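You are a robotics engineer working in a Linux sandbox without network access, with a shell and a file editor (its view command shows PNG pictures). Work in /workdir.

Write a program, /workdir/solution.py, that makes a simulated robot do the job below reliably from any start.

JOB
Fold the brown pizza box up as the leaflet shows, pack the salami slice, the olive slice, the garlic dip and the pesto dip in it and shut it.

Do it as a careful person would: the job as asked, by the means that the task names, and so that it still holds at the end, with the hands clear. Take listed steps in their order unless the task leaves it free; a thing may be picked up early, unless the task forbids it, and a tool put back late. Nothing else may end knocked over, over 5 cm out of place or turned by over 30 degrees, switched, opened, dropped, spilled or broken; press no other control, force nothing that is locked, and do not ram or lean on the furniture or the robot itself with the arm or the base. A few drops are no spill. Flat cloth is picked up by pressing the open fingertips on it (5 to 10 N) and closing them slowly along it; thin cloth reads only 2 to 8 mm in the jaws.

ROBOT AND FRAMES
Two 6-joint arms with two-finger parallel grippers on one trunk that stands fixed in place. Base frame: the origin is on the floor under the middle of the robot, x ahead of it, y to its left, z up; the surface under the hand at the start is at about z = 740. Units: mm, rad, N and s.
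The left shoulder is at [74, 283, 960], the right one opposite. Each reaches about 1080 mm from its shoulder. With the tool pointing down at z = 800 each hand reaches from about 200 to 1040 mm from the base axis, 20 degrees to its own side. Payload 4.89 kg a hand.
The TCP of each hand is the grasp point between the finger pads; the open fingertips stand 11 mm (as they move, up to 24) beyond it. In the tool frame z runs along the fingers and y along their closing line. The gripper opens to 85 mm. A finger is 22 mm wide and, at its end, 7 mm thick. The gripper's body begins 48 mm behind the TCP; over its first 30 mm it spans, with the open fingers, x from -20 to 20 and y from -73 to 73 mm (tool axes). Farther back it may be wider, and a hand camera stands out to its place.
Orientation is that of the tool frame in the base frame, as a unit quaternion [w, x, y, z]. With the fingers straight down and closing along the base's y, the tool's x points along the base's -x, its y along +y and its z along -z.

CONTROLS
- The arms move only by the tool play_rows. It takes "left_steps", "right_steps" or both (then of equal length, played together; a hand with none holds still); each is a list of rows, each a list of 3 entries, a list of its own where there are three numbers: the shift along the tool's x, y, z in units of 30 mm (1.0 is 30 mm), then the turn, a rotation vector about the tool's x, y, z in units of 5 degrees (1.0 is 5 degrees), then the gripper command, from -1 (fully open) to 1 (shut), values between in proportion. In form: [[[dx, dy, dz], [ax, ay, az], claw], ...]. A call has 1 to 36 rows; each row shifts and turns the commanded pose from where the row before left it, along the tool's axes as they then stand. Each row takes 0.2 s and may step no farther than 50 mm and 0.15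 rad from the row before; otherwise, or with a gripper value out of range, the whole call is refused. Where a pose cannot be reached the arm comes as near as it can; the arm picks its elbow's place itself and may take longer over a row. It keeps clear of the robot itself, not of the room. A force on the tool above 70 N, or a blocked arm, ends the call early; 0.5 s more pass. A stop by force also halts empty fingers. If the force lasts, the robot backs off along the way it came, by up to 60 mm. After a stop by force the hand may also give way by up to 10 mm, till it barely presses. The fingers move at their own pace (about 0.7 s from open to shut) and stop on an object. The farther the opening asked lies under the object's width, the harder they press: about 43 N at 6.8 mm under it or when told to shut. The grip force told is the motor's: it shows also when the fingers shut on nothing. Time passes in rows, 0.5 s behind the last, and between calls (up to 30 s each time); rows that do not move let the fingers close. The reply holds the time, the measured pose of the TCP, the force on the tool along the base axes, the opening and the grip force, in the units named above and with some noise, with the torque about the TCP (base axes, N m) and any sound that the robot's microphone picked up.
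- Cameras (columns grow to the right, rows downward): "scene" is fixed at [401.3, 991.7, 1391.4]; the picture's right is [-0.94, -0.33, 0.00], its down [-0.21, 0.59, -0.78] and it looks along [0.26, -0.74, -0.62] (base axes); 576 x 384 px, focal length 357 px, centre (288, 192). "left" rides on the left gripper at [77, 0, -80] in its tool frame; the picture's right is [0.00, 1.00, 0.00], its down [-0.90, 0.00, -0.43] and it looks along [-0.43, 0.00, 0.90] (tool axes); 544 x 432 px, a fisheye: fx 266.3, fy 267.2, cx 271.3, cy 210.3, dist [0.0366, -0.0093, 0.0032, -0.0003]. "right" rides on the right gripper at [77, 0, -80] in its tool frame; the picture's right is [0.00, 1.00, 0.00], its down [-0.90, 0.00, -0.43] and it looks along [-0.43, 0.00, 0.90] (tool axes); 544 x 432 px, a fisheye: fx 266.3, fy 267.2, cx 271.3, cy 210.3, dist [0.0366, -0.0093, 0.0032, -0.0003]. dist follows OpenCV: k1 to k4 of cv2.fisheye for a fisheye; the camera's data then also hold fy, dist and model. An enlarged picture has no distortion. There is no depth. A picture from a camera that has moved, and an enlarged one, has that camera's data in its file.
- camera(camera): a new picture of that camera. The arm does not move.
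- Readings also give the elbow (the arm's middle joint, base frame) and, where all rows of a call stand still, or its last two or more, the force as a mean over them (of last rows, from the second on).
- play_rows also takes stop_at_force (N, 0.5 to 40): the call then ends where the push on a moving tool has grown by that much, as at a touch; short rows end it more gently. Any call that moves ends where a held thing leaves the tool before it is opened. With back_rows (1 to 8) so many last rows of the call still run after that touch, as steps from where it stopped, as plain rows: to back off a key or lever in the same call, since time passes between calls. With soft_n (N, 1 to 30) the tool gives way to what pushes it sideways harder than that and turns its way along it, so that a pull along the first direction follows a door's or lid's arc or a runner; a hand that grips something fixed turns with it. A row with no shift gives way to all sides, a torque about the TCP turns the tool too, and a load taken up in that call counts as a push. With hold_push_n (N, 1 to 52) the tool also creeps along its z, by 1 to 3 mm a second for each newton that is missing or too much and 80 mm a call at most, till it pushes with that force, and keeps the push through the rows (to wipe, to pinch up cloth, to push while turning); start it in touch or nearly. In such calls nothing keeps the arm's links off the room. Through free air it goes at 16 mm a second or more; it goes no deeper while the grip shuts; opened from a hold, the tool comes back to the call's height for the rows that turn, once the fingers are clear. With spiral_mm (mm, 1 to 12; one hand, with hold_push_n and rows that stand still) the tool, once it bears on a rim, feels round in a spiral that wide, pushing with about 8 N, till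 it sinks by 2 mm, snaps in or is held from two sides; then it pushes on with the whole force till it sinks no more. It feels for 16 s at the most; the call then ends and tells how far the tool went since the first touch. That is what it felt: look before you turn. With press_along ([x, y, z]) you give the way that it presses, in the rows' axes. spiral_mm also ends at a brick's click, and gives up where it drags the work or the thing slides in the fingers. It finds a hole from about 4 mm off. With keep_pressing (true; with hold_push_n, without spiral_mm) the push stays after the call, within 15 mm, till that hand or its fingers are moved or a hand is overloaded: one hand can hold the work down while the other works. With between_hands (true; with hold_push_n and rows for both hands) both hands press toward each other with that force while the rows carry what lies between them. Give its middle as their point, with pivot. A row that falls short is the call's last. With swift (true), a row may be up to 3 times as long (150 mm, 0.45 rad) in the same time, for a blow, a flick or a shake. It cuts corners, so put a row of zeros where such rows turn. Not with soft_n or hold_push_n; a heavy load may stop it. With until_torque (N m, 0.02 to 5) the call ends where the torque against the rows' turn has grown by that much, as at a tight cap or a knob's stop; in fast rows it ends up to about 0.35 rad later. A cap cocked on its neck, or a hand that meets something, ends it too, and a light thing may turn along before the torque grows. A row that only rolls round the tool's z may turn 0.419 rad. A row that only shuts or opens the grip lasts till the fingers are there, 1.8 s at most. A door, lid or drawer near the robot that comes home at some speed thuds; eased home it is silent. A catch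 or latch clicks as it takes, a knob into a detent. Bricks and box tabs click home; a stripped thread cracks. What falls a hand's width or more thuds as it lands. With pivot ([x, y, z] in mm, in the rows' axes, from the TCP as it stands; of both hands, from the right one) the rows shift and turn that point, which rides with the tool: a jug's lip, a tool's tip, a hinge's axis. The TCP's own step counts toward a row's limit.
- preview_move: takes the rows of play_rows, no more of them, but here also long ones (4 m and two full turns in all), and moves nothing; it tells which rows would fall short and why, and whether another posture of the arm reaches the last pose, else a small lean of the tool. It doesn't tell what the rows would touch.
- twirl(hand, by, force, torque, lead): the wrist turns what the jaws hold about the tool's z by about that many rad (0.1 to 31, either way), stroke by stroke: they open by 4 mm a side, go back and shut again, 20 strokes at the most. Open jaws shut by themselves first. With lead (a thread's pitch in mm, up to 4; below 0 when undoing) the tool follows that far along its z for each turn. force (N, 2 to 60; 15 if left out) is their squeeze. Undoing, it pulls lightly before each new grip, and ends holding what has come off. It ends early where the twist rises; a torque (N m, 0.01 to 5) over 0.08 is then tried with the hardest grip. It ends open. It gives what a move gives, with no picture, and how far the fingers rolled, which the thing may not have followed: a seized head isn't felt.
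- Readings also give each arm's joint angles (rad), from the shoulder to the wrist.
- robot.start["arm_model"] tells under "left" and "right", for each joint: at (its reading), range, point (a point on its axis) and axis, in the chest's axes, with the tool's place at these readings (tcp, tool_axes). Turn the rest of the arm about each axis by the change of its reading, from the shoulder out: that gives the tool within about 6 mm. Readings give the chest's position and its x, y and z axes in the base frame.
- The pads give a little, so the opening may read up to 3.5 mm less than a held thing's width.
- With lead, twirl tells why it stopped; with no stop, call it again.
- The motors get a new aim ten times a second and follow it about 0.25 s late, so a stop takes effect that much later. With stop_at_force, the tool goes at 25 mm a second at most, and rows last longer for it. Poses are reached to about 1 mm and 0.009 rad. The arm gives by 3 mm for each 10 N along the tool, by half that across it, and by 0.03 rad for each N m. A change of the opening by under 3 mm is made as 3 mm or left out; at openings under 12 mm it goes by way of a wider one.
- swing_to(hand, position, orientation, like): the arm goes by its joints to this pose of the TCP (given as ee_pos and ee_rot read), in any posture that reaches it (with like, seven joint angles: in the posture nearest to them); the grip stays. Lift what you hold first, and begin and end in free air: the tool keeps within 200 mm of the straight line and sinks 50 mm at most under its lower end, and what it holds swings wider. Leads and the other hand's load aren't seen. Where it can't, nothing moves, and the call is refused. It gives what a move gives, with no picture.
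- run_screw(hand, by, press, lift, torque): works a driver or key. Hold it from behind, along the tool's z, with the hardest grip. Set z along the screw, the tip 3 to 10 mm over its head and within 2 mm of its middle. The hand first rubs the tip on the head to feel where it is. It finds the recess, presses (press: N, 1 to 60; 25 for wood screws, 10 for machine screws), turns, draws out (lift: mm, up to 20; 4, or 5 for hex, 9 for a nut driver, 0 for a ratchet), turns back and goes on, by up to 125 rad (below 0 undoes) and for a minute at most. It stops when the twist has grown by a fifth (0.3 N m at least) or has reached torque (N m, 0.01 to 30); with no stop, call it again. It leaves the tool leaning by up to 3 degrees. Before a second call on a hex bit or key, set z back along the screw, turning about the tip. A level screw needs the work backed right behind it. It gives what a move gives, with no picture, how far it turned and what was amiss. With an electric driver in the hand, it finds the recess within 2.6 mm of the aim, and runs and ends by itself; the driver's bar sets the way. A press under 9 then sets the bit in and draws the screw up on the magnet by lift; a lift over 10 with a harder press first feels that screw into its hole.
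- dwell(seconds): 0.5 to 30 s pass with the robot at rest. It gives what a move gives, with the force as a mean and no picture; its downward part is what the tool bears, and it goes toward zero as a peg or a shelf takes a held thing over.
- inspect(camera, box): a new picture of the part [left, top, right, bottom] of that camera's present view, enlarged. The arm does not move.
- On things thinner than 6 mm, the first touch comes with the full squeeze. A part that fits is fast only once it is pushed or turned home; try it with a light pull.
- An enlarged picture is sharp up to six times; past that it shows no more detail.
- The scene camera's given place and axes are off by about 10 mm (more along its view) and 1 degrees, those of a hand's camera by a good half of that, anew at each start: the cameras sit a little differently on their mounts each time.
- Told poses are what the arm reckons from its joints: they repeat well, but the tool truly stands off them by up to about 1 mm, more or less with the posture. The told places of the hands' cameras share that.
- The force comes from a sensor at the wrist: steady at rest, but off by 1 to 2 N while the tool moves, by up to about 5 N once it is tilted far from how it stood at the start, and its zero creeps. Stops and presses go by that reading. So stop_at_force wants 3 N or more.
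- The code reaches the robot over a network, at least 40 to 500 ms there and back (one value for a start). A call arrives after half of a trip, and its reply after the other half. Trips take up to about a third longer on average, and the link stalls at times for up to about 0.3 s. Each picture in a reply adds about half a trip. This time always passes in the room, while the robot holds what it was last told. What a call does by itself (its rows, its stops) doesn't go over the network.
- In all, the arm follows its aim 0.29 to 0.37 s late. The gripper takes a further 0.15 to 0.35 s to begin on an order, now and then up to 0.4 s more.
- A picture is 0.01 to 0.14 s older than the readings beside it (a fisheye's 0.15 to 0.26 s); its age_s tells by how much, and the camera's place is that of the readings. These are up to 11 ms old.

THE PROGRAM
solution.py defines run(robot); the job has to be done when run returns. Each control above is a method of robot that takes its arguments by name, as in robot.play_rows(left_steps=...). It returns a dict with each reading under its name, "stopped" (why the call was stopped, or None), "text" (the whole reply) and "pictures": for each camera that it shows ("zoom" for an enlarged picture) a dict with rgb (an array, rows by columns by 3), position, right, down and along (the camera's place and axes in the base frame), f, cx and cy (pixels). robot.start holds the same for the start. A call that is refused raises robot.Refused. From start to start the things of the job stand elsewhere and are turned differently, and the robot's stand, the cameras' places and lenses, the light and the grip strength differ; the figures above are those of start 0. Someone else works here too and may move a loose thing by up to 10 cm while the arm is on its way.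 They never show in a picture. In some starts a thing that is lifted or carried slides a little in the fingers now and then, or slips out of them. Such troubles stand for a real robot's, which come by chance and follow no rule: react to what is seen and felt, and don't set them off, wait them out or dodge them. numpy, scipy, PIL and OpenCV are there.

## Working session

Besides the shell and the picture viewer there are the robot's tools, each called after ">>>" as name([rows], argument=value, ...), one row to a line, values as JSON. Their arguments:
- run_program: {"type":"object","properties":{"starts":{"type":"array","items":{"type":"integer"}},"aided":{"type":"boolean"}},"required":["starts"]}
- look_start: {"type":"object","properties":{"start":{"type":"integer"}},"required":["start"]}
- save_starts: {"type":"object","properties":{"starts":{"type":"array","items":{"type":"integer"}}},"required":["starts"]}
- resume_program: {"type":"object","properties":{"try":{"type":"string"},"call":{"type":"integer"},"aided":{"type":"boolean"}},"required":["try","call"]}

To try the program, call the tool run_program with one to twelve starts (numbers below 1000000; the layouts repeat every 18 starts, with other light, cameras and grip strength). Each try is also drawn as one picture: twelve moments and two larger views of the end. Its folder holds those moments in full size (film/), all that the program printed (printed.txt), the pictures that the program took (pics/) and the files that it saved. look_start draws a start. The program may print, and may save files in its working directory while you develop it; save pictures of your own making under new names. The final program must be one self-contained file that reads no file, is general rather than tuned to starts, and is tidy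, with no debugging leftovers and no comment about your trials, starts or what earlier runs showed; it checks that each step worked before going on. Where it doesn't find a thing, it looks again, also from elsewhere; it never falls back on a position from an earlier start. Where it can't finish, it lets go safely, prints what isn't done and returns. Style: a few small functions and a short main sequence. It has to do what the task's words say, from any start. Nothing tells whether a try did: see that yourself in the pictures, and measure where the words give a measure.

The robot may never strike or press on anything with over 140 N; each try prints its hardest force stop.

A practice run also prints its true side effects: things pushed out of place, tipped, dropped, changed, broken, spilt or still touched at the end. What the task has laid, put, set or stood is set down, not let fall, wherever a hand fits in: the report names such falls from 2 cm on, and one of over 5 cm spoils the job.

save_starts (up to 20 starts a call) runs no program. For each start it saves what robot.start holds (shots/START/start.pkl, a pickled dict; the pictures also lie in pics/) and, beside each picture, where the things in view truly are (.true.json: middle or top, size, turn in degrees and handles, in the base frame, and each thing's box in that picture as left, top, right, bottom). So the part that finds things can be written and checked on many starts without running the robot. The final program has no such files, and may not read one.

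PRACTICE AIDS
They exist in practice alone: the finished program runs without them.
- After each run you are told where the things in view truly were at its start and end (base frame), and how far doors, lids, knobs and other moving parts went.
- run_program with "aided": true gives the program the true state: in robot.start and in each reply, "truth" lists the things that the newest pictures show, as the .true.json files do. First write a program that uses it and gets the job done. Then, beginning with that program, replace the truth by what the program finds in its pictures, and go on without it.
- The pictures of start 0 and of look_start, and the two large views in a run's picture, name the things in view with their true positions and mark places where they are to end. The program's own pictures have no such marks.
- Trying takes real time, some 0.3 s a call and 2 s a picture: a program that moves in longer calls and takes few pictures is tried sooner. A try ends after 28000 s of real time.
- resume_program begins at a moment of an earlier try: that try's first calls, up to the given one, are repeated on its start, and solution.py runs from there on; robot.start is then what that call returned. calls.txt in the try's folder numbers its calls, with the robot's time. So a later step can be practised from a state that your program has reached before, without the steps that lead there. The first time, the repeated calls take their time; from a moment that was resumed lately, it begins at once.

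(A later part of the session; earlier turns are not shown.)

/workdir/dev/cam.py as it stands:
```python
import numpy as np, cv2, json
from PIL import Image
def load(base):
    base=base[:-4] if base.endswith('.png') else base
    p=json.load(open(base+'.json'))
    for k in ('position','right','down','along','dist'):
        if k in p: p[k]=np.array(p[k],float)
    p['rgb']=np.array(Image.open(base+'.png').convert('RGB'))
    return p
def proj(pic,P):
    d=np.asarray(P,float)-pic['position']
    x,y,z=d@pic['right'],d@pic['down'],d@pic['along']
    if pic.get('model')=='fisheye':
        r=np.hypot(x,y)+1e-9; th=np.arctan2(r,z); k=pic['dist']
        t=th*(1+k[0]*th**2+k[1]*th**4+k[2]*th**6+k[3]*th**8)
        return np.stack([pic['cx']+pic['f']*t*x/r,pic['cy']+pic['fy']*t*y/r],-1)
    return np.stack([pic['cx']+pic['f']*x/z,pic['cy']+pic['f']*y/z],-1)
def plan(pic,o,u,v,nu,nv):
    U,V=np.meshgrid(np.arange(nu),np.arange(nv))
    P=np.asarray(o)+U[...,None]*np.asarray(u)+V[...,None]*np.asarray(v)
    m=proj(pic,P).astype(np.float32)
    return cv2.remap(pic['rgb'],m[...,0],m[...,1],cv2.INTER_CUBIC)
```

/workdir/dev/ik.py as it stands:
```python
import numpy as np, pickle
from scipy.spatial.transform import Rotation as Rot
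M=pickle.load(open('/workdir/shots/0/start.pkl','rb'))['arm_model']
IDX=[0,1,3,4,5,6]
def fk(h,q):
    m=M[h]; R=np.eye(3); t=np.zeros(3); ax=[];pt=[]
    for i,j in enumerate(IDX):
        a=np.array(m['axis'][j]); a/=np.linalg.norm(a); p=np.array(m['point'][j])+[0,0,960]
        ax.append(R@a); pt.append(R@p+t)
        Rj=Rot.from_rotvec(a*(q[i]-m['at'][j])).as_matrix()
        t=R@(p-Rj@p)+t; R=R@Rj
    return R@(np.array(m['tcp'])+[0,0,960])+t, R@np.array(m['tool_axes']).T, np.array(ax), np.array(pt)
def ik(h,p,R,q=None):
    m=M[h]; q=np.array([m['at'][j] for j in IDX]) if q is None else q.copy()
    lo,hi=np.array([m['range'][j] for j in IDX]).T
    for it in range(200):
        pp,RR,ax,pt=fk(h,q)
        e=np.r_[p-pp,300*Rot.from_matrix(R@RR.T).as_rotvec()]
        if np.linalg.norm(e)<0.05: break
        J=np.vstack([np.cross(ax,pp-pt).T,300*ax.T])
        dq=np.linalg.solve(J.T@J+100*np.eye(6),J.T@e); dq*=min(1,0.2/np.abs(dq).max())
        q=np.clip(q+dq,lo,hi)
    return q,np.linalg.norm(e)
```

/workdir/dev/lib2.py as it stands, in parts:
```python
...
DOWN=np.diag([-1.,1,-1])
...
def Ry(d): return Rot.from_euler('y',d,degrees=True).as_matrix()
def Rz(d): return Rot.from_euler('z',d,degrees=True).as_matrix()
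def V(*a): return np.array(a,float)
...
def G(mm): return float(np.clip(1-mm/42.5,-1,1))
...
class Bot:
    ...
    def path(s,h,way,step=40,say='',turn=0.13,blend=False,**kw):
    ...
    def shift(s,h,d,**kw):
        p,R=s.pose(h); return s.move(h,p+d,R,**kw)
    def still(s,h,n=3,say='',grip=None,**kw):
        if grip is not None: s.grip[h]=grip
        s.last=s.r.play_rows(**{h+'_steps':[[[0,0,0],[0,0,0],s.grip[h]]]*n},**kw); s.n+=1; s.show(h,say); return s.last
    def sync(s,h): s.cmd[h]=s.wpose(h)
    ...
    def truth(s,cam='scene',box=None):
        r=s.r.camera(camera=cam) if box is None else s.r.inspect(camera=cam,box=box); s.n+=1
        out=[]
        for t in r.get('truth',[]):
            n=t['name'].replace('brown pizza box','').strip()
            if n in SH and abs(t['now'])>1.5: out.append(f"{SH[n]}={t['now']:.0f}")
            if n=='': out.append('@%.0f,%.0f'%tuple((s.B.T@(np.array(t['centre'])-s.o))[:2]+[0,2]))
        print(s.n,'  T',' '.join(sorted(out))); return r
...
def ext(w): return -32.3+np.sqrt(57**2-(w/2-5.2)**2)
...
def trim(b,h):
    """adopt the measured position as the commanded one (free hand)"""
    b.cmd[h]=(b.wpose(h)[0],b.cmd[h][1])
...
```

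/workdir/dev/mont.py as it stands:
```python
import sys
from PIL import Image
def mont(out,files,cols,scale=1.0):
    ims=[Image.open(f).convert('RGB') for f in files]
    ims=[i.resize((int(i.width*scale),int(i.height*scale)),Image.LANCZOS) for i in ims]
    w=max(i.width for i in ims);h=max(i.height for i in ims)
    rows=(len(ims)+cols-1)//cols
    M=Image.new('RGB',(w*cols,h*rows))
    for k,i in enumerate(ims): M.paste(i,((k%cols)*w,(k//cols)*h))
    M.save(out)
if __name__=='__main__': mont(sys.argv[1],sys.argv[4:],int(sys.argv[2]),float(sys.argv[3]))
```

View /tmp/m.png

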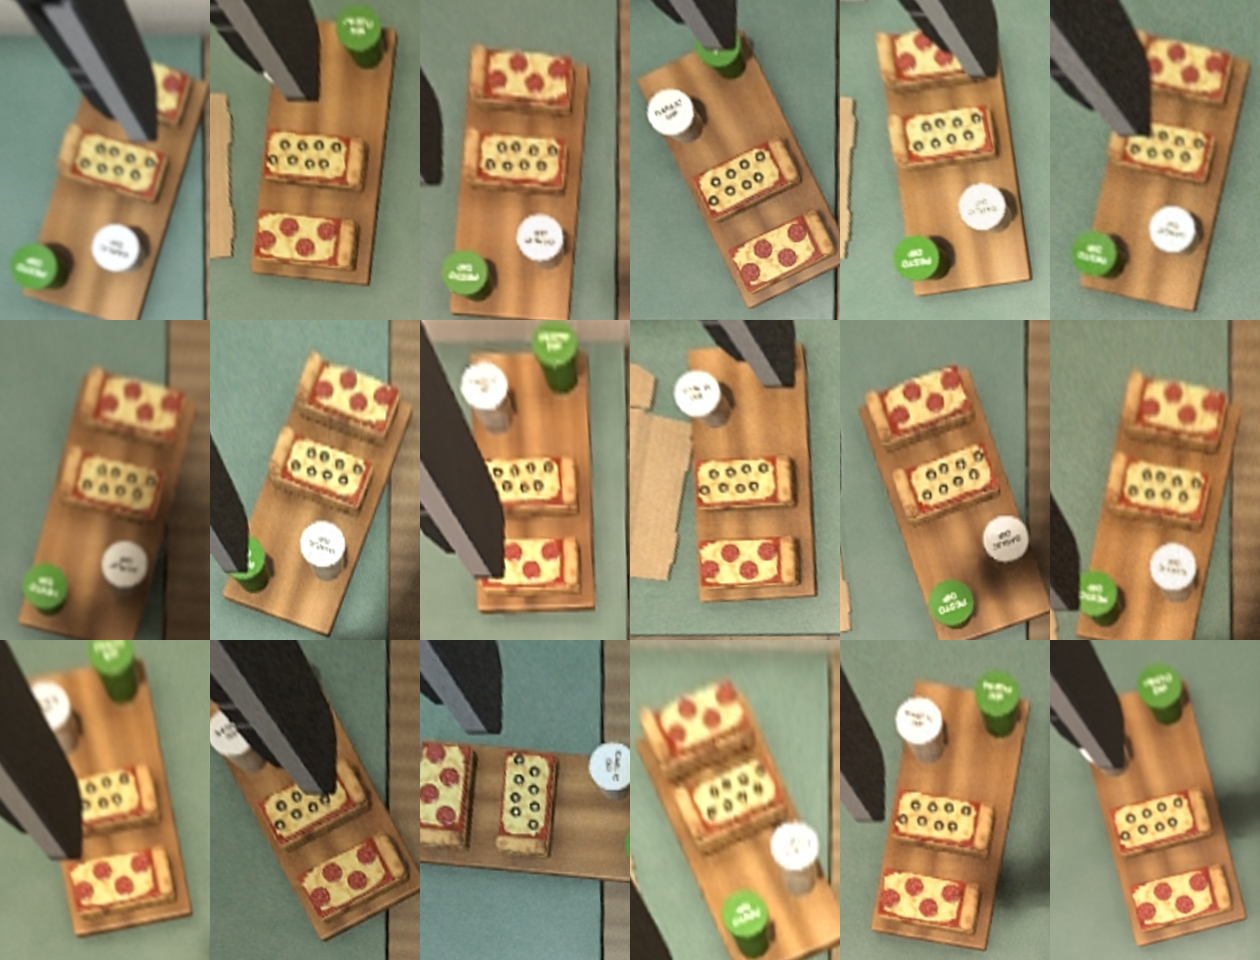

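```bash
cd /workdir; cat > dev/r6.py <<'E'
import sys; sys.path.insert(0,'dev')
from ik import *; from lib2 import *
m=M['right']; print(np.round(np.array(m['point']),0)); print(np.round(m['axis'],2)); print(np.round(m['range'],2)); print(m['tcp'])
for P in [(1025,-189),(1044,-152),(999,-74),(952,-218),(921,-108),(1080,-250)]:
    d=V(P[0]-60,P[1]+420,0); az=np.degrees(np.arctan2(d[1],d[0])); out=[]
    for lean in range(0,40,2):
        R=Rz(az)@Ry(-lean)@DOWN
        p=V(*P,752)-R@V(0,0,22)
        q=None
        for f in (0.7,0.85,0.95,1):
            q,e=ik('right',V(60,-420,p[2])+(p-V(60,-420,p[2]))*f,R,q)
        if e<0.5: out.append((lean,round(q[2],2)))
    print(P,round(np.linalg.norm(d)),out[:5])
E
python3 dev/r6.py; python3 - <<'E'
import sys; sys.path.insert(0,'/workdir/dev')
from cam import *
import glob
p=load('/workdir/runs/039_start12/pics/'+sorted(x.split('/')[-1] for x in glob.glob('/workdir/runs/039_start12/pics/*left.png'))[-1])
Image.fromarray(p['rgb']).resize((1088,864)).save('/tmp/m.png')
E
```

```text
[[  60. -420.    0.]
 [  53. -282.    0.]
 [  53. -282.    0.]
 [ 252. -403.  379.]
 [ 628. -383.  267.]
 [ 621. -256.  267.]
 [ 721. -251.  167.]]
[[ 0.   0.   1. ]
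 [-0.1  1.   0. ]
 [ 0.   0.   0. ]
 [-0.1  1.   0. ]
 [ 0.1 -1.   0. ]
 [-1.  -0.1  0. ]
 [ 0.   0.  -1. ]]
[[-3.   3. ]
 [-1.7  1.9]
 [ 0.   0. ]
 [ 0.   2.9]
 [-1.1  4.8]
 [-3.   3. ]
 [-3.   3. ]]
[720.6, -250.9, 25.2]
(1025, -189) 992 [(16, np.float64(0.18)), (18, np.float64(0.33)), (20, np.float64(0.43)), (22, np.float64(0.51)), (24, np.float64(0.58))]
(1044, -152) 1020 [(24, np.float64(0.24)), (26, np.float64(0.35)), (28, np.float64(0.44)), (30, np.float64(0.5)), (32, np.float64(0.56))]
(999, -74) 1001 [(18, np.float64(0.17)), (20, np.float64(0.32)), (22, np.float64(0.42)), (24, np.float64(0.5)), (26, np.float64(0.56))]
(952, -218) 915 [(0, np.float64(0.32)), (2, np.float64(0.44)), (4, np.float64(0.54)), (6, np.float64(0.62)), (8, np.float64(0.69))]
(921, -108) 916 [(0, np.float64(0.3)), (2, np.float64(0.43)), (4, np.float64(0.53)), (6, np.float64(0.61)), (8, np.float64(0.68))]
(1080, -250) 1034 [(28, np.float64(0.22)), (30, np.float64(0.33)), (32, np.float64(0.41)), (34, np.float64(0.47)), (36, np.float64(0.52))]
```

View /tmp/m.png

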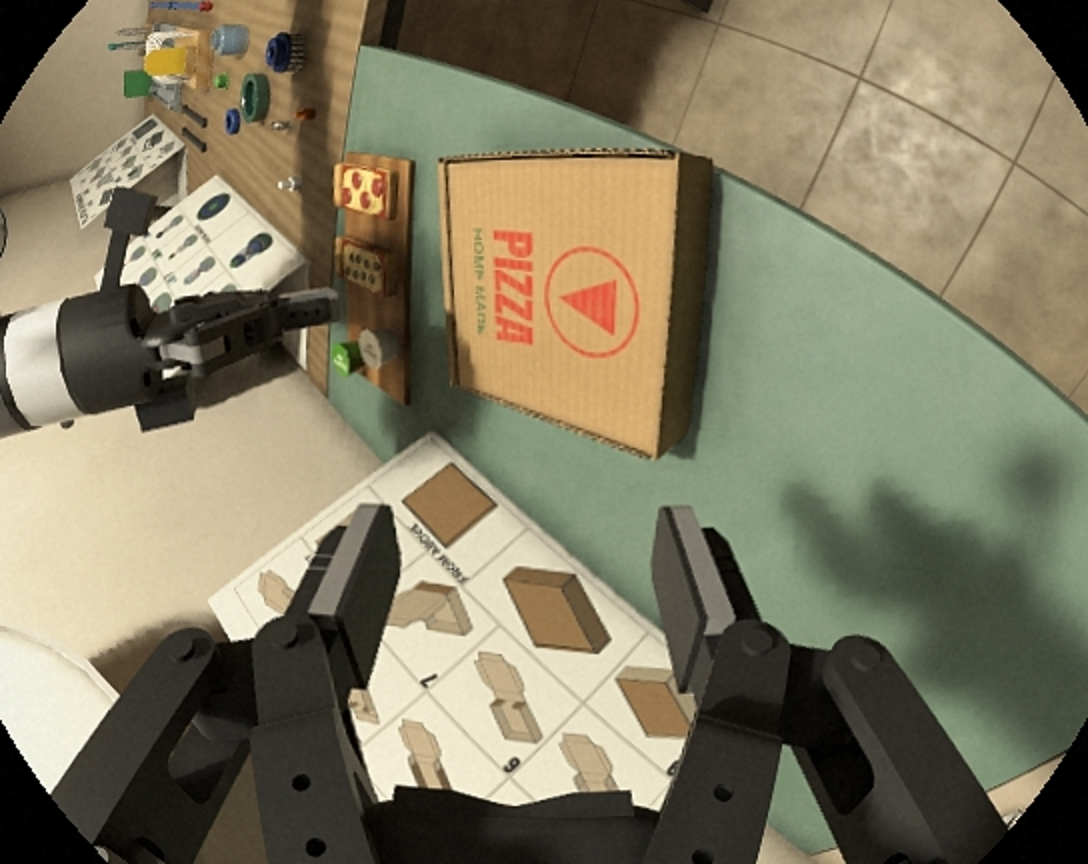

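```bash
cd /workdir; cat > dev/exp.py <<'E'
def run(robot):
    b=Bot(robot); r=b.truth('left'); h='right'
    b.B=np.eye(3); b.o=V(0,0,740)
    b.path(h,[(V(860,-150,220),Rz(0)@Ry(-15)@DOWN)]); r=b.truth(h)
    T={t['name']:t for t in r['truth']}
    box=V(764.3,191.4,0); B=Rz(20.4)
    def tool(az,lean): return Rz(az)@Ry(-lean)@DOWN
    for n,place,W,lean,zt in (('salami slice',(-28,-35),50,15,4.5),('olive slice',(-28,38),50,15,4.5),('garlic dip',(54,-35),44,18,12),('pesto dip',(54,38),44,24,12)):
        t=T[n]; c=V(*t['centre'][:2],10)
        az=(t['yaw']+180)%180 if W==50 else 20
        R=tool(az,lean); mid_z=9 if W==50 else 24
        def at(c,R,up=0,w=W): 
            z=R[:,2]; return c+[0,0,mid_z+up]+z*((mid_z-zt)/-z[2]-ext(W)),R,G(w)
        b.path(h,[at(c,R,90,W+16)]); trim(b,h)
        if n=='salami slice':
            b.path(h,[(c+[0,0,60],tool(az,0),1)]); b.still(h,4); b.shift(h,[0,0,-30],stop_at_force=3,say='top of slice'); b.path(h,[at(c,R,60,W+16)])
        b.path(h,[at(c,R,30,W+16),at(c,R,0,W+16)],say='down')
        for w in (W+4,W-1):
            b.still(h,4,grip=G(w)); print('   ask',w,'op',b.last['right_opening'],'force',b.last['right_grasp_force'])
        b.path(h,[at(c,R,20,w),at(c,R,58,w)],say='lifted'); print('   op',b.last['right_opening'],'force',b.last['right_grasp_force'])
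        b.truth(h)
        c2=box+B@V(*place,3); R2=tool(20.4,lean)
        b.path(h,[at(c2,R2,65,w),at(c2,R2,8,w)],say='over')
        b.path(h,[at(c2,R2,-1,w)],stop_at_force=3,say='set')
        b.still(h,4,grip=G(W+7)); b.sync(h); b.shift(h,[0,0,90]); 
        r=b.truth(h)
        print([(t['name'],np.round(B.T@(np.array(t['centre'])-box)),t['yaw'],t['tilt']) for t in r['truth'] if t['name']==n])
    b.path(h,[(box+[-20,-20,200],tool(20,25),-1)]); b.truth(h)
E
cat dev/lib2.py dev/exp.py > solution.py
```

```text
(no output)
```

>>> resume_program(try="runs/039_start12", call=207, aided=true)

```text
start 12: the program ran to its end; ended at 544 s after 53 calls; force stops 0; side effects: salami slice was let fall 4 cm into its place; picture: runs/040_start12/film.png
truly, at the start (base frame, mm): brown pizza box middle [814.0, 304.0, 741.0], turned 33.0 degrees; salami slice middle [791.0, -80.0, 760.0], turned -78.0 degrees; brown pizza box inside top [813.0, 306.0, 743.0], turned 33.0 degrees; olive slice middle [871.0, -64.0, 760.0], turned -78.0 degrees; garlic dip middle [946.0, -13.0, 763.0], turned -78.0 degrees; pesto dip middle [999.0, -74.0, 763.0], turned -78.0 degrees; brown pizza box left lid wing middle [593.0, 449.0, 741.0], turned to 0.0 degrees (shut 90.0, open 0.0); bristle head middle [678.0, -325.0, 759.0], turned -90.0 degrees; soap valve middle [748.0, -255.0, 752.0], turned -90.0 degrees; brown pizza box left back ear middle [651.0, 343.0, 741.0], turned to 0.0 degrees (shut 90.0, open 0.0); pump spring middle [778.0, -325.0, 753.0], turned -90.0 degrees; brown pizza box lid middle [685.0, 504.0, 741.0], turned to -0.0 degrees (shut 90.0, open 0.0); brown pizza box back wall middle [748.0, 407.0, 741.0], turned to -0.0 degrees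 (shut 90.0, open 0.0); pump piston middle [848.0, -280.0, 754.0], turned -90.0 degrees; brown pizza box left side middle [716.0, 241.0, 741.0], turned to 0.0 degrees (shut 90.0, open 0.0); brown pizza box lid flap middle [624.0, 598.0, 741.0], turned to 0.0 degrees (shut 90.0, open 0.0)
truly, at the end (base frame, mm): brown pizza box middle [765.0, 189.0, 741.0], turned 21.0 degrees; salami slice middle [784.0, -35.0, 760.0], turned -94.0 degrees; brown pizza box inside top [764.0, 191.0, 743.0], turned 21.0 degrees; olive slice middle [727.0, 217.0, 753.0], turned -160.0 degrees; garlic dip middle [828.0, 177.0, 756.0], turned -78.0 degrees; pesto dip middle [801.0, 245.0, 756.0], turned -81.0 degrees; brown pizza box lid flap middle [667.0, 450.0, 902.0], turned to 66.0 degrees (shut 90.0, open 0.0); brown pizza box wall top middle [798.0, 102.0, 792.0], turned to 88.0 degrees (shut 90.0, open 0.0); brown pizza box left side middle [679.0, 157.0, 767.0], turned to 89.4 degrees (shut 90.0, open 0.0); brown pizza box inner wall middle [797.0, 105.0, 767.0], turned to 91.2 degrees (shut 90.0, open 0.0); brown pizza box front wall middle [799.0, 99.0, 767.0], turned to 89.4 degrees (shut 90.0, open 0.0); brown pizza box left front ear middle [739.0, 80.0, 767.0], turned to 89.6 degrees (shut 90.0, open 0.0); brown pizza box left back ear middle [672.0, 256.0, 767.0], turned to 85.0 degrees (shut 90.0, open 0.0); brown pizza box right side middle [851.0, 222.0, 767.0], turned to 89.1 degrees (shut 90.0, open 0.0); brown pizza box right back ear middle [791.0, 301.0, 767.0], turned to 84.6 degrees (shut 90.0, open 0.0); brown pizza box back wall middle [724.0, 299.0, 756.0], turned to 36.4 degrees (shut 90.0, open 0.0)
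truly, parts that move: brown pizza box left lid wing turns from 90 (shut) to 0 (open) degrees: 0 at the start, 0 to 91.1 on the way, 91 at the end; brown pizza box left back ear turns from 90 (shut) to 0 (open) degrees: 0 at the start, 0 to 85.4 on the way, 85 at the end; brown pizza box lid turns from 90 (shut) to 0 (open) degrees: -0 at the start, -0 to 2.4 on the way, 0.7 at the end; brown pizza box back wall turns from 90 (shut) to 0 (open) degrees: -0 at the start, -0 to 38 on the way, 36.4 at the end; brown pizza box left side turns from 90 (shut) to 0 (open) degrees: 0 at the start, 0 to 89.4 on the way, 89.4 at the end; brown pizza box lid flap turns from 90 (shut) to 0 (open) degrees: 0 at the start, -0.1 to 112.2 on the way, 66 at the end; brown pizza box inner wall turns from 90 (shut) to 0 (open) degrees: 91.1 at the start, 91.1 to 91.2 on the way, 91.2 at the end; brown pizza box front wall turns from 90 (shut) to 0 (open) degrees: 89.4 at the start, 89.4 to 89.4 on the way, 89.4 at the end
0.9 -1.7) 
   ask 54 op 54.4 force 0.0
   ask 49 op 49.6 force 1.1
12 lifted r (792.2 -84.1 93.1) d (0.3 0.1 0.2) F (0.9 0.6 -0.7) op 49.6 | (0.4 -0.2 -1.1) 
   op 49.6 force 0.5
13   T @764,193 FL=66 FW=89 IW=91 RW=90 WT=88
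14 over r (746.7 147.3 36.0) d (0.4 -0.0 0.1) F (1.5 0.1 0.8) op 49.6 | (1.1 -0.6 -1.3) 
15 set r (747.0 147.4 30.6) d (0.0 0.0 0.0) F (1.9 0.5 0.5) op 49.6 | (0.9 -0.6 -1.3) TOUCH
18   T @765,191 BW=36 FL=66 FW=89 IW=91 LBE=85 LFE=90 LS=89 RBE=85 RS=89 WT=88
[('salami slice', array([ -60., -219.,  760.]), -94.0, 0)]
20 down r (871.7 -68.6 34.7) d (-0.2 -0.4 -0.2) F (1.0 0.5 0.6) op 66.8 | (0.8 -0.7 -1.4) 
   ask 54 op 54.4 force 0.0
   ask 49 op 49.6 force 0.1
23 lifted r (872.2 -68.5 92.9) d (0.3 -0.3 -0.0) F (0.6 0.5 -1.0) op 49.9 | (0.5 -0.7 -1.6) 
   op 49.9 force 0.1
24   T @765,191 FL=66 FW=89 IW=91 LW=91 RW=90 WT=88
25 over r (722.2 215.9 35.1) d (1.4 0.1 -0.8) F (1.6 0.9 0.3) op 49.9 | (0.3 -0.4 -1.1) 
26 set r (722.6 215.8 32.1) d (0.0 0.0 0.0) F (1.9 0.5 -0.6) op 49.9 | (0.2 -0.9 -1.7) TOUCH
29   T @765,191 BW=36 FL=66 FW=89 IW=91 LBE=85 LFE=90 LS=89 RBE=85 RS=89 WT=88
[('olive slice', array([-26.,  37., 753.]), -160.0, 0)]
31 down r (943.5 -13.9 43.1) d (0.3 0.1 0.0) F (2.0 0.5 0.4) op 60.8 | (0.9 -0.6 -1.4) 
   ask 48 op 48.8 force 0.0
   ask 43 op 43.2 force 1.2
34 lifted r (943.3 -14.0 100.7) d (0.1 0.0 -0.4) F (1.5 0.5 0.2) op 43.2 | (0.8 -0.7 -1.4) 
   op 43.2 force 0.7
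35   T @765,191 FL=66 FW=89 IW=91 LW=91 RS=89 RW=90 WT=88
36 over r (825.3 176.3 43.3) d (1.0 -0.1 -0.8) F (1.4 0.5 0.8) op 43.2 | (0.3 -0.9 -1.5) 
37 set r (825.6 176.2 35.7) d (1.3 -0.2 0.6) F (1.5 -0.2 2.3) op 43.2 | (0.6 -1.0 -1.7) 
40   T @765,191 BW=36 FL=66 FW=89 IW=91 LBE=85 LS=89 RBE=85 RS=89 RW=90 WT=88
[('garlic dip', array([ 55., -36., 756.]), -78.0, 0)]
42 down r (994.6 -75.0 42.6) d (-0.9 0.3 0.3) F (1.8 0.4 1.2) op 60.0 | (0.6 -1.2 -1.5) 
   ask 48 op 48.0 force 0.2
   ask 43 op 43.2 force 0.1
45 lifted r (994.9 -75.3 99.4) d (-0.6 -0.0 -0.9) F (2.1 0.0 0.2) op 43.2 | (0.8 -0.9 -1.4) 
   op 43.2 force 0.3
46   T @765,191 FL=66 FW=89 IW=91 LW=91 RW=90 WT=88
47 over r (797.3 244.0 43.4) d (-0.9 -0.6 0.1) F (2.1 0.3 0.5) op 43.2 | (0.7 -1.0 -1.2) 
48 set r (797.2 244.1 34.0) d (-1.0 -0.5 -0.3) F (2.0 0.5 1.4) op 43.2 | (0.8 -0.7 -1.2) 
51   T @765,191 BW=36 FL=66 FW=89 IW=91 LBE=85 LS=89 RBE=85 RS=89 RW=90 WT=88
[('pesto dip', array([ 53.,  37., 756.]), -81.0, 0)]
53   T @765,191 BW=36 FL=66 FW=89 IW=91 LBE=85 LS=89 LW=91 RBE=85 RS=89 WT=88
```

```bash
cd /workdir; head -22 runs/040_start12/printed.txt | cut -c1-220; python3 dev/mont.py /tmp/m.png 3 0.8 $(ls runs/040_start12/pics/*right.png | tail -10 | sed -n '1p;2p;3p;4p;6p;10p')
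```

```text
1   T @764,193 BW=38 FL=66 FW=89 IW=91 LBE=85 LS=89 RBE=85 RS=89 WT=88
3   T @764,193 FL=66 FW=89 LW=91 RW=90 WT=88
7 top of slice r (790.7 -80.0 50.7) d (0.0 0.0 0.0) F (0.6 0.2 0.1) op 0.0 | (1.1 -0.6 -1.3) TOUCH
9 down r (792.7 -84.1 35.5) d (0.8 0.1 0.6) F (1.0 0.5 0.6) op 66.8 | (0.9 -0.9 -1.7) 
   ask 54 op 54.4 force 0.0
   ask 49 op 49.6 force 1.1
12 lifted r (792.2 -84.1 93.1) d (0.3 0.1 0.2) F (0.9 0.6 -0.7) op 49.6 | (0.4 -0.2 -1.1) 
   op 49.6 force 0.5
13   T @764,193 FL=66 FW=89 IW=91 RW=90 WT=88
14 over r (746.7 147.3 36.0) d (0.4 -0.0 0.1) F (1.5 0.1 0.8) op 49.6 | (1.1 -0.6 -1.3) 
15 set r (747.0 147.4 30.6) d (0.0 0.0 0.0) F (1.9 0.5 0.5) op 49.6 | (0.9 -0.6 -1.3) TOUCH
18   T @765,191 BW=36 FL=66 FW=89 IW=91 LBE=85 LFE=90 LS=89 RBE=85 RS=89 WT=88
[('salami slice', array([ -60., -219.,  760.]), -94.0, 0)]
20 down r (871.7 -68.6 34.7) d (-0.2 -0.4 -0.2) F (1.0 0.5 0.6) op 66.8 | (0.8 -0.7 -1.4) 
   ask 54 op 54.4 force 0.0
   ask 49 op 49.6 force 0.1
23 lifted r (872.2 -68.5 92.9) d (0.3 -0.3 -0.0) F (0.6 0.5 -1.0) op 49.9 | (0.5 -0.7 -1.6) 
   op 49.9 force 0.1
24   T @765,191 FL=66 FW=89 IW=91 LW=91 RW=90 WT=88
25 over r (722.2 215.9 35.1) d (1.4 0.1 -0.8) F (1.6 0.9 0.3) op 49.9 | (0.3 -0.4 -1.1) 
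26 set r (722.6 215.8 32.1) d (0.0 0.0 0.0) F (1.9 0.5 -0.6) op 49.9 | (0.2 -0.9 -1.7) TOUCH
29   T @765,191 BW=36 FL=66 FW=89 IW=91 LBE=85 LFE=90 LS=89 RBE=85 RS=89 WT=88
```

View /tmp/m.png

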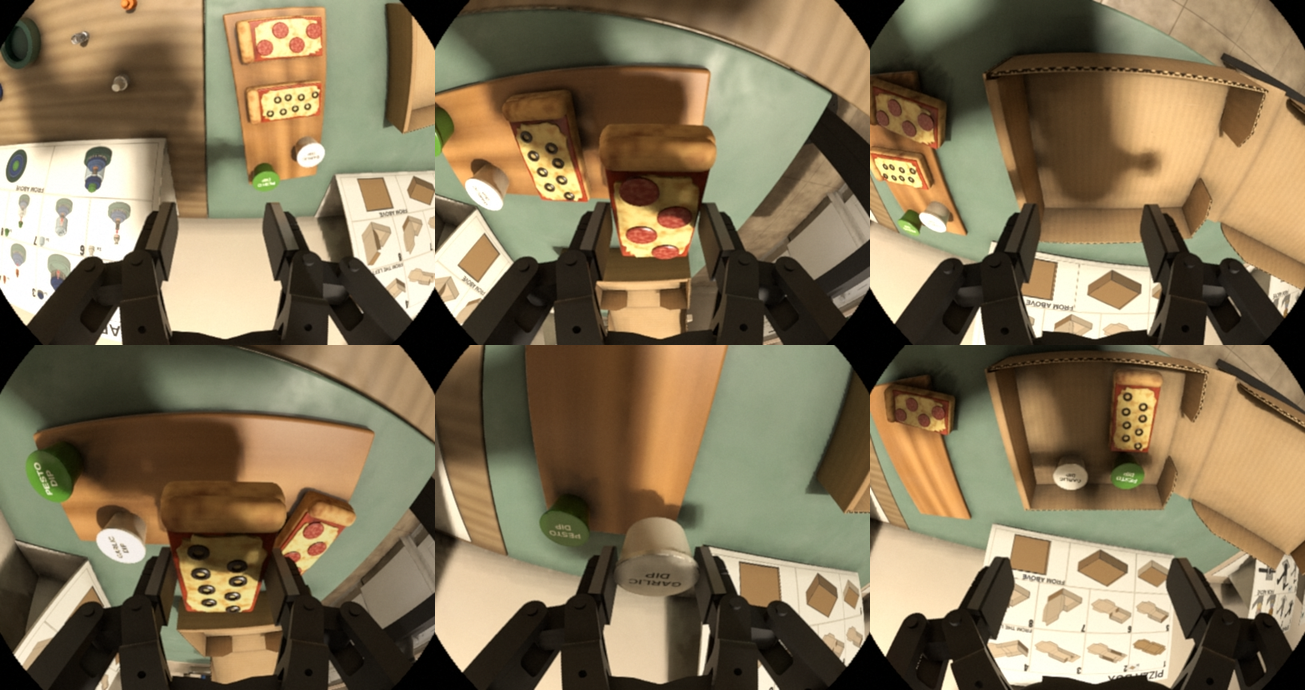

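```bash
cd /workdir; cat > dev/exp.py <<'E'
def run(robot):
    b=Bot(robot); h='right'
    b.B=np.eye(3); b.o=V(0,0,740)
    b.path(h,[(V(860,-150,220),Rz(0)@Ry(-15)@DOWN)]); r=b.r.camera(camera=h)
    T={t['name']:t for t in r['truth']}
    def tool(az,lean): return Rz(az)@Ry(-lean)@DOWN
    for n,W,lean,zt,D in (('salami slice',50,15,4.5,(1,1.5,2,2.5)),('olive slice',50,15,4.5,(2,3,4,5,7,20)),('garlic dip',44,18,12,(1.5,2,2.5,3,4)),('pesto dip',44,24,12,(2,3,5,7,20))):
        t=T[n]; c=V(*t['centre'][:2],10)
        az=(t['yaw']+180)%180 if W==50 else 20
        R=tool(az,lean); mid_z=9 if W==50 else 24
        def at(c,R,up=0,w=W): 
            z=R[:,2]; return c+[0,0,mid_z+up]+z*((mid_z-zt)/-z[2]-ext(W)),R,G(w)
        b.path(h,[at(c,R,70,W+16)]); trim(b,h)
        b.path(h,[at(c,R,30,W+16),at(c,R,0,W+16)])
        o=[]
        for d in D:
            b.still(h,3,grip=G(W+6)); b.still(h,5,grip=G(W-d)); o.append((d,b.last['right_opening'],b.last['right_grasp_force']))
        print(n,o)
        b.still(h,4,grip=G(W+12)); b.shift(h,[0,0,70])
    b.truth(h)
E
cat dev/lib2.py dev/exp.py > solution.py
```

```text
(no output)
```

>>> resume_program(try="runs/039_start12", call=207, aided=true)

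```text
start 12: the program ran to its end; ended at 572 s after 59 calls; force stops 0; side effects: pz olive broken; picture: runs/041_start12/film.png
truly, at the start (base frame, mm): brown pizza box middle [814.0, 304.0, 741.0], turned 33.0 degrees; salami slice middle [791.0, -80.0, 760.0], turned -78.0 degrees; brown pizza box inside top [813.0, 306.0, 743.0], turned 33.0 degrees; olive slice middle [871.0, -64.0, 760.0], turned -78.0 degrees; garlic dip middle [946.0, -13.0, 763.0], turned -78.0 degrees; pesto dip middle [999.0, -74.0, 763.0], turned -78.0 degrees; brown pizza box left lid wing middle [593.0, 449.0, 741.0], turned to 0.0 degrees (shut 90.0, open 0.0); bristle head middle [678.0, -325.0, 759.0], turned -90.0 degrees; soap valve middle [748.0, -255.0, 752.0], turned -90.0 degrees; brown pizza box left back ear middle [651.0, 343.0, 741.0], turned to 0.0 degrees (shut 90.0, open 0.0); pump spring middle [778.0, -325.0, 753.0], turned -90.0 degrees; brown pizza box lid middle [685.0, 504.0, 741.0], turned to -0.0 degrees (shut 90.0, open 0.0); brown pizza box back wall middle [748.0, 407.0, 741.0], turned to -0.0 degrees (shut 90.0, open 0.0); pump piston middle [848.0, -280.0, 754.0], turned -90.0 degrees; brown pizza box left side middle [716.0, 241.0, 741.0], turned to 0.0 degrees (shut 90.0, open 0.0); brown pizza box lid flap middle [624.0, 598.0, 741.0], turned to 0.0 degrees (shut 90.0, open 0.0)
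truly, at the end (base frame, mm): brown pizza box middle [764.0, 191.0, 741.0], turned 20.0 degrees; salami slice middle [791.0, -80.0, 760.0], turned -78.0 degrees; brown pizza box inside top [764.0, 193.0, 743.0], turned 20.0 degrees; olive slice middle [871.0, -64.0, 760.0], turned -78.0 degrees; garlic dip middle [946.0, -13.0, 763.0], turned -79.0 degrees; pesto dip middle [999.0, -74.0, 763.0], turned -79.0 degrees; serving board middle [889.0, -60.0, 745.0], turned -78.0 degrees; brown pizza box lid flap middle [669.0, 448.0, 907.0], turned to 66.1 degrees (shut 90.0, open 0.0); brown pizza box lid middle [692.0, 386.0, 830.0], turned to 1.1 degrees (shut 90.0, open 0.0); brown pizza box right lid wing middle [777.0, 407.0, 847.0], turned to 90.2 degrees (shut 90.0, open 0.0); brown pizza box left lid wing middle [614.0, 347.0, 847.0], turned to 91.0 degrees (shut 90.0, open 0.0); pump piston middle [848.0, -280.0, 754.0], turned -90.0 degrees; brown pizza box wall top middle [797.0, 104.0, 792.0], turned to 88.0 degrees (shut 90.0, open 0.0); brown pizza box front wall middle [798.0, 101.0, 767.0], turned to 89.4 degrees (shut 90.0, open 0.0); brown pizza box inner wall middle [796.0, 107.0, 767.0], turned to 91.2 degrees (shut 90.0, open 0.0); soap valve middle [748.0, -255.0, 752.0], turned -90.0 degrees
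truly, parts that move: brown pizza box left lid wing turns from 90 (shut) to 0 (open) degrees: 0 at the start, 0 to 91 on the way, 91 at the end; brown pizza box left back ear turns from 90 (shut) to 0 (open) degrees: 0 at the start, 0 to 85.2 on the way, 85.2 at the end; brown pizza box lid turns from 90 (shut) to 0 (open) degrees: -0 at the start, -0 to 1.1 on the way, 1.1 at the end; brown pizza box back wall turns from 90 (shut) to 0 (open) degrees: -0 at the start, -0 to 37.8 on the way, 37.8 at the end; brown pizza box left side turns from 90 (shut) to 0 (open) degrees: 0 at the start, 0 to 89.4 on the way, 89.4 at the end; brown pizza box lid flap turns from 90 (shut) to 0 (open) degrees: 0 at the start, 0 to 66.1 on the way, 66.1 at the end; brown pizza box wall top turns from 90 (shut) to 0 (open) degrees: 88 at the start, 88 to 88 on the way, 88 at the end; brown pizza box inner wall turns from 90 (shut) to 0 (open) degrees: 91.2 at the start, 91.2 to 91.2 on the way, 91.2 at the end
salami slice [(1, 49.2, 0.5), (1.5, 48.4, 0.9), (2, 46.4, 1.4), (2.5, 48.0, 1.5)]
25  r (871.5 -68.7 34.8) d (-0.4 -0.5 -0.1) F (0.9 0.2 -0.4) op 43.2 | (0.9 -0.5 -1.5) stopped in row 5 (right hand): the held thing left the tool; the commanded pose is now the measured one
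olive slice [(2, 48.0, 1.5), (3, 47.2, 0.9), (4, 45.1, 2.2), (5, 45.6, 2.3), (7, 43.2, 0.5), (20, 31.9, 8.5)]
garlic dip [(1.5, 43.2, 1.5), (2, 43.2, 2.6), (2.5, 43.2, 5.2), (3, 43.2, 9.6), (4, 43.2, 11.4)]
pesto dip [(2, 43.2, 2.6), (3, 43.2, 6.7), (5, 43.2, 18.4), (7, 43.2, 24.4), (20, 43.2, 39.9)]
58   T @764,193 FL=66 FW=89 IW=91 LW=91 RW=90 WT=88
```

```bash
cd /workdir; ls; ls dev runs
```

```text
dev
pics
runs
shots
solution.py
start0
dev:
cam.py
exp.py
exp15.py
ik.py
lib0.py
lib1.py
lib2.py
lib2_039.py
m.png
m2.png
mont.py
r2.py
r3.py
r4.py
r5.py
r6.py
reach.py
sheet.py
sheet_left0.png
sheet_left1.png
sheet_right0.png
sheet_right1.png
sheet_scene0.png
sheet_scene1.png
tab.py

runs:
002_start3
003_start3
004_start3
005_start3
006_start3
007_start3
008_start3
009_start3
010_start3
011_start3
012_start3
013_start3
014_start12
015_start12
015_start3
016_start12
017_start12
018_start12
019_start12
020_start12
021_start12
022_start12
023_start12
024_start12
025_start12
026_start12
027_start12
028_start12
029_start12
030_start12
031_start12
032_start12
033_start12
034_start12
035_start12
036_start12
037_start12
038_start12
039_start12
040_start12
041_start12
```

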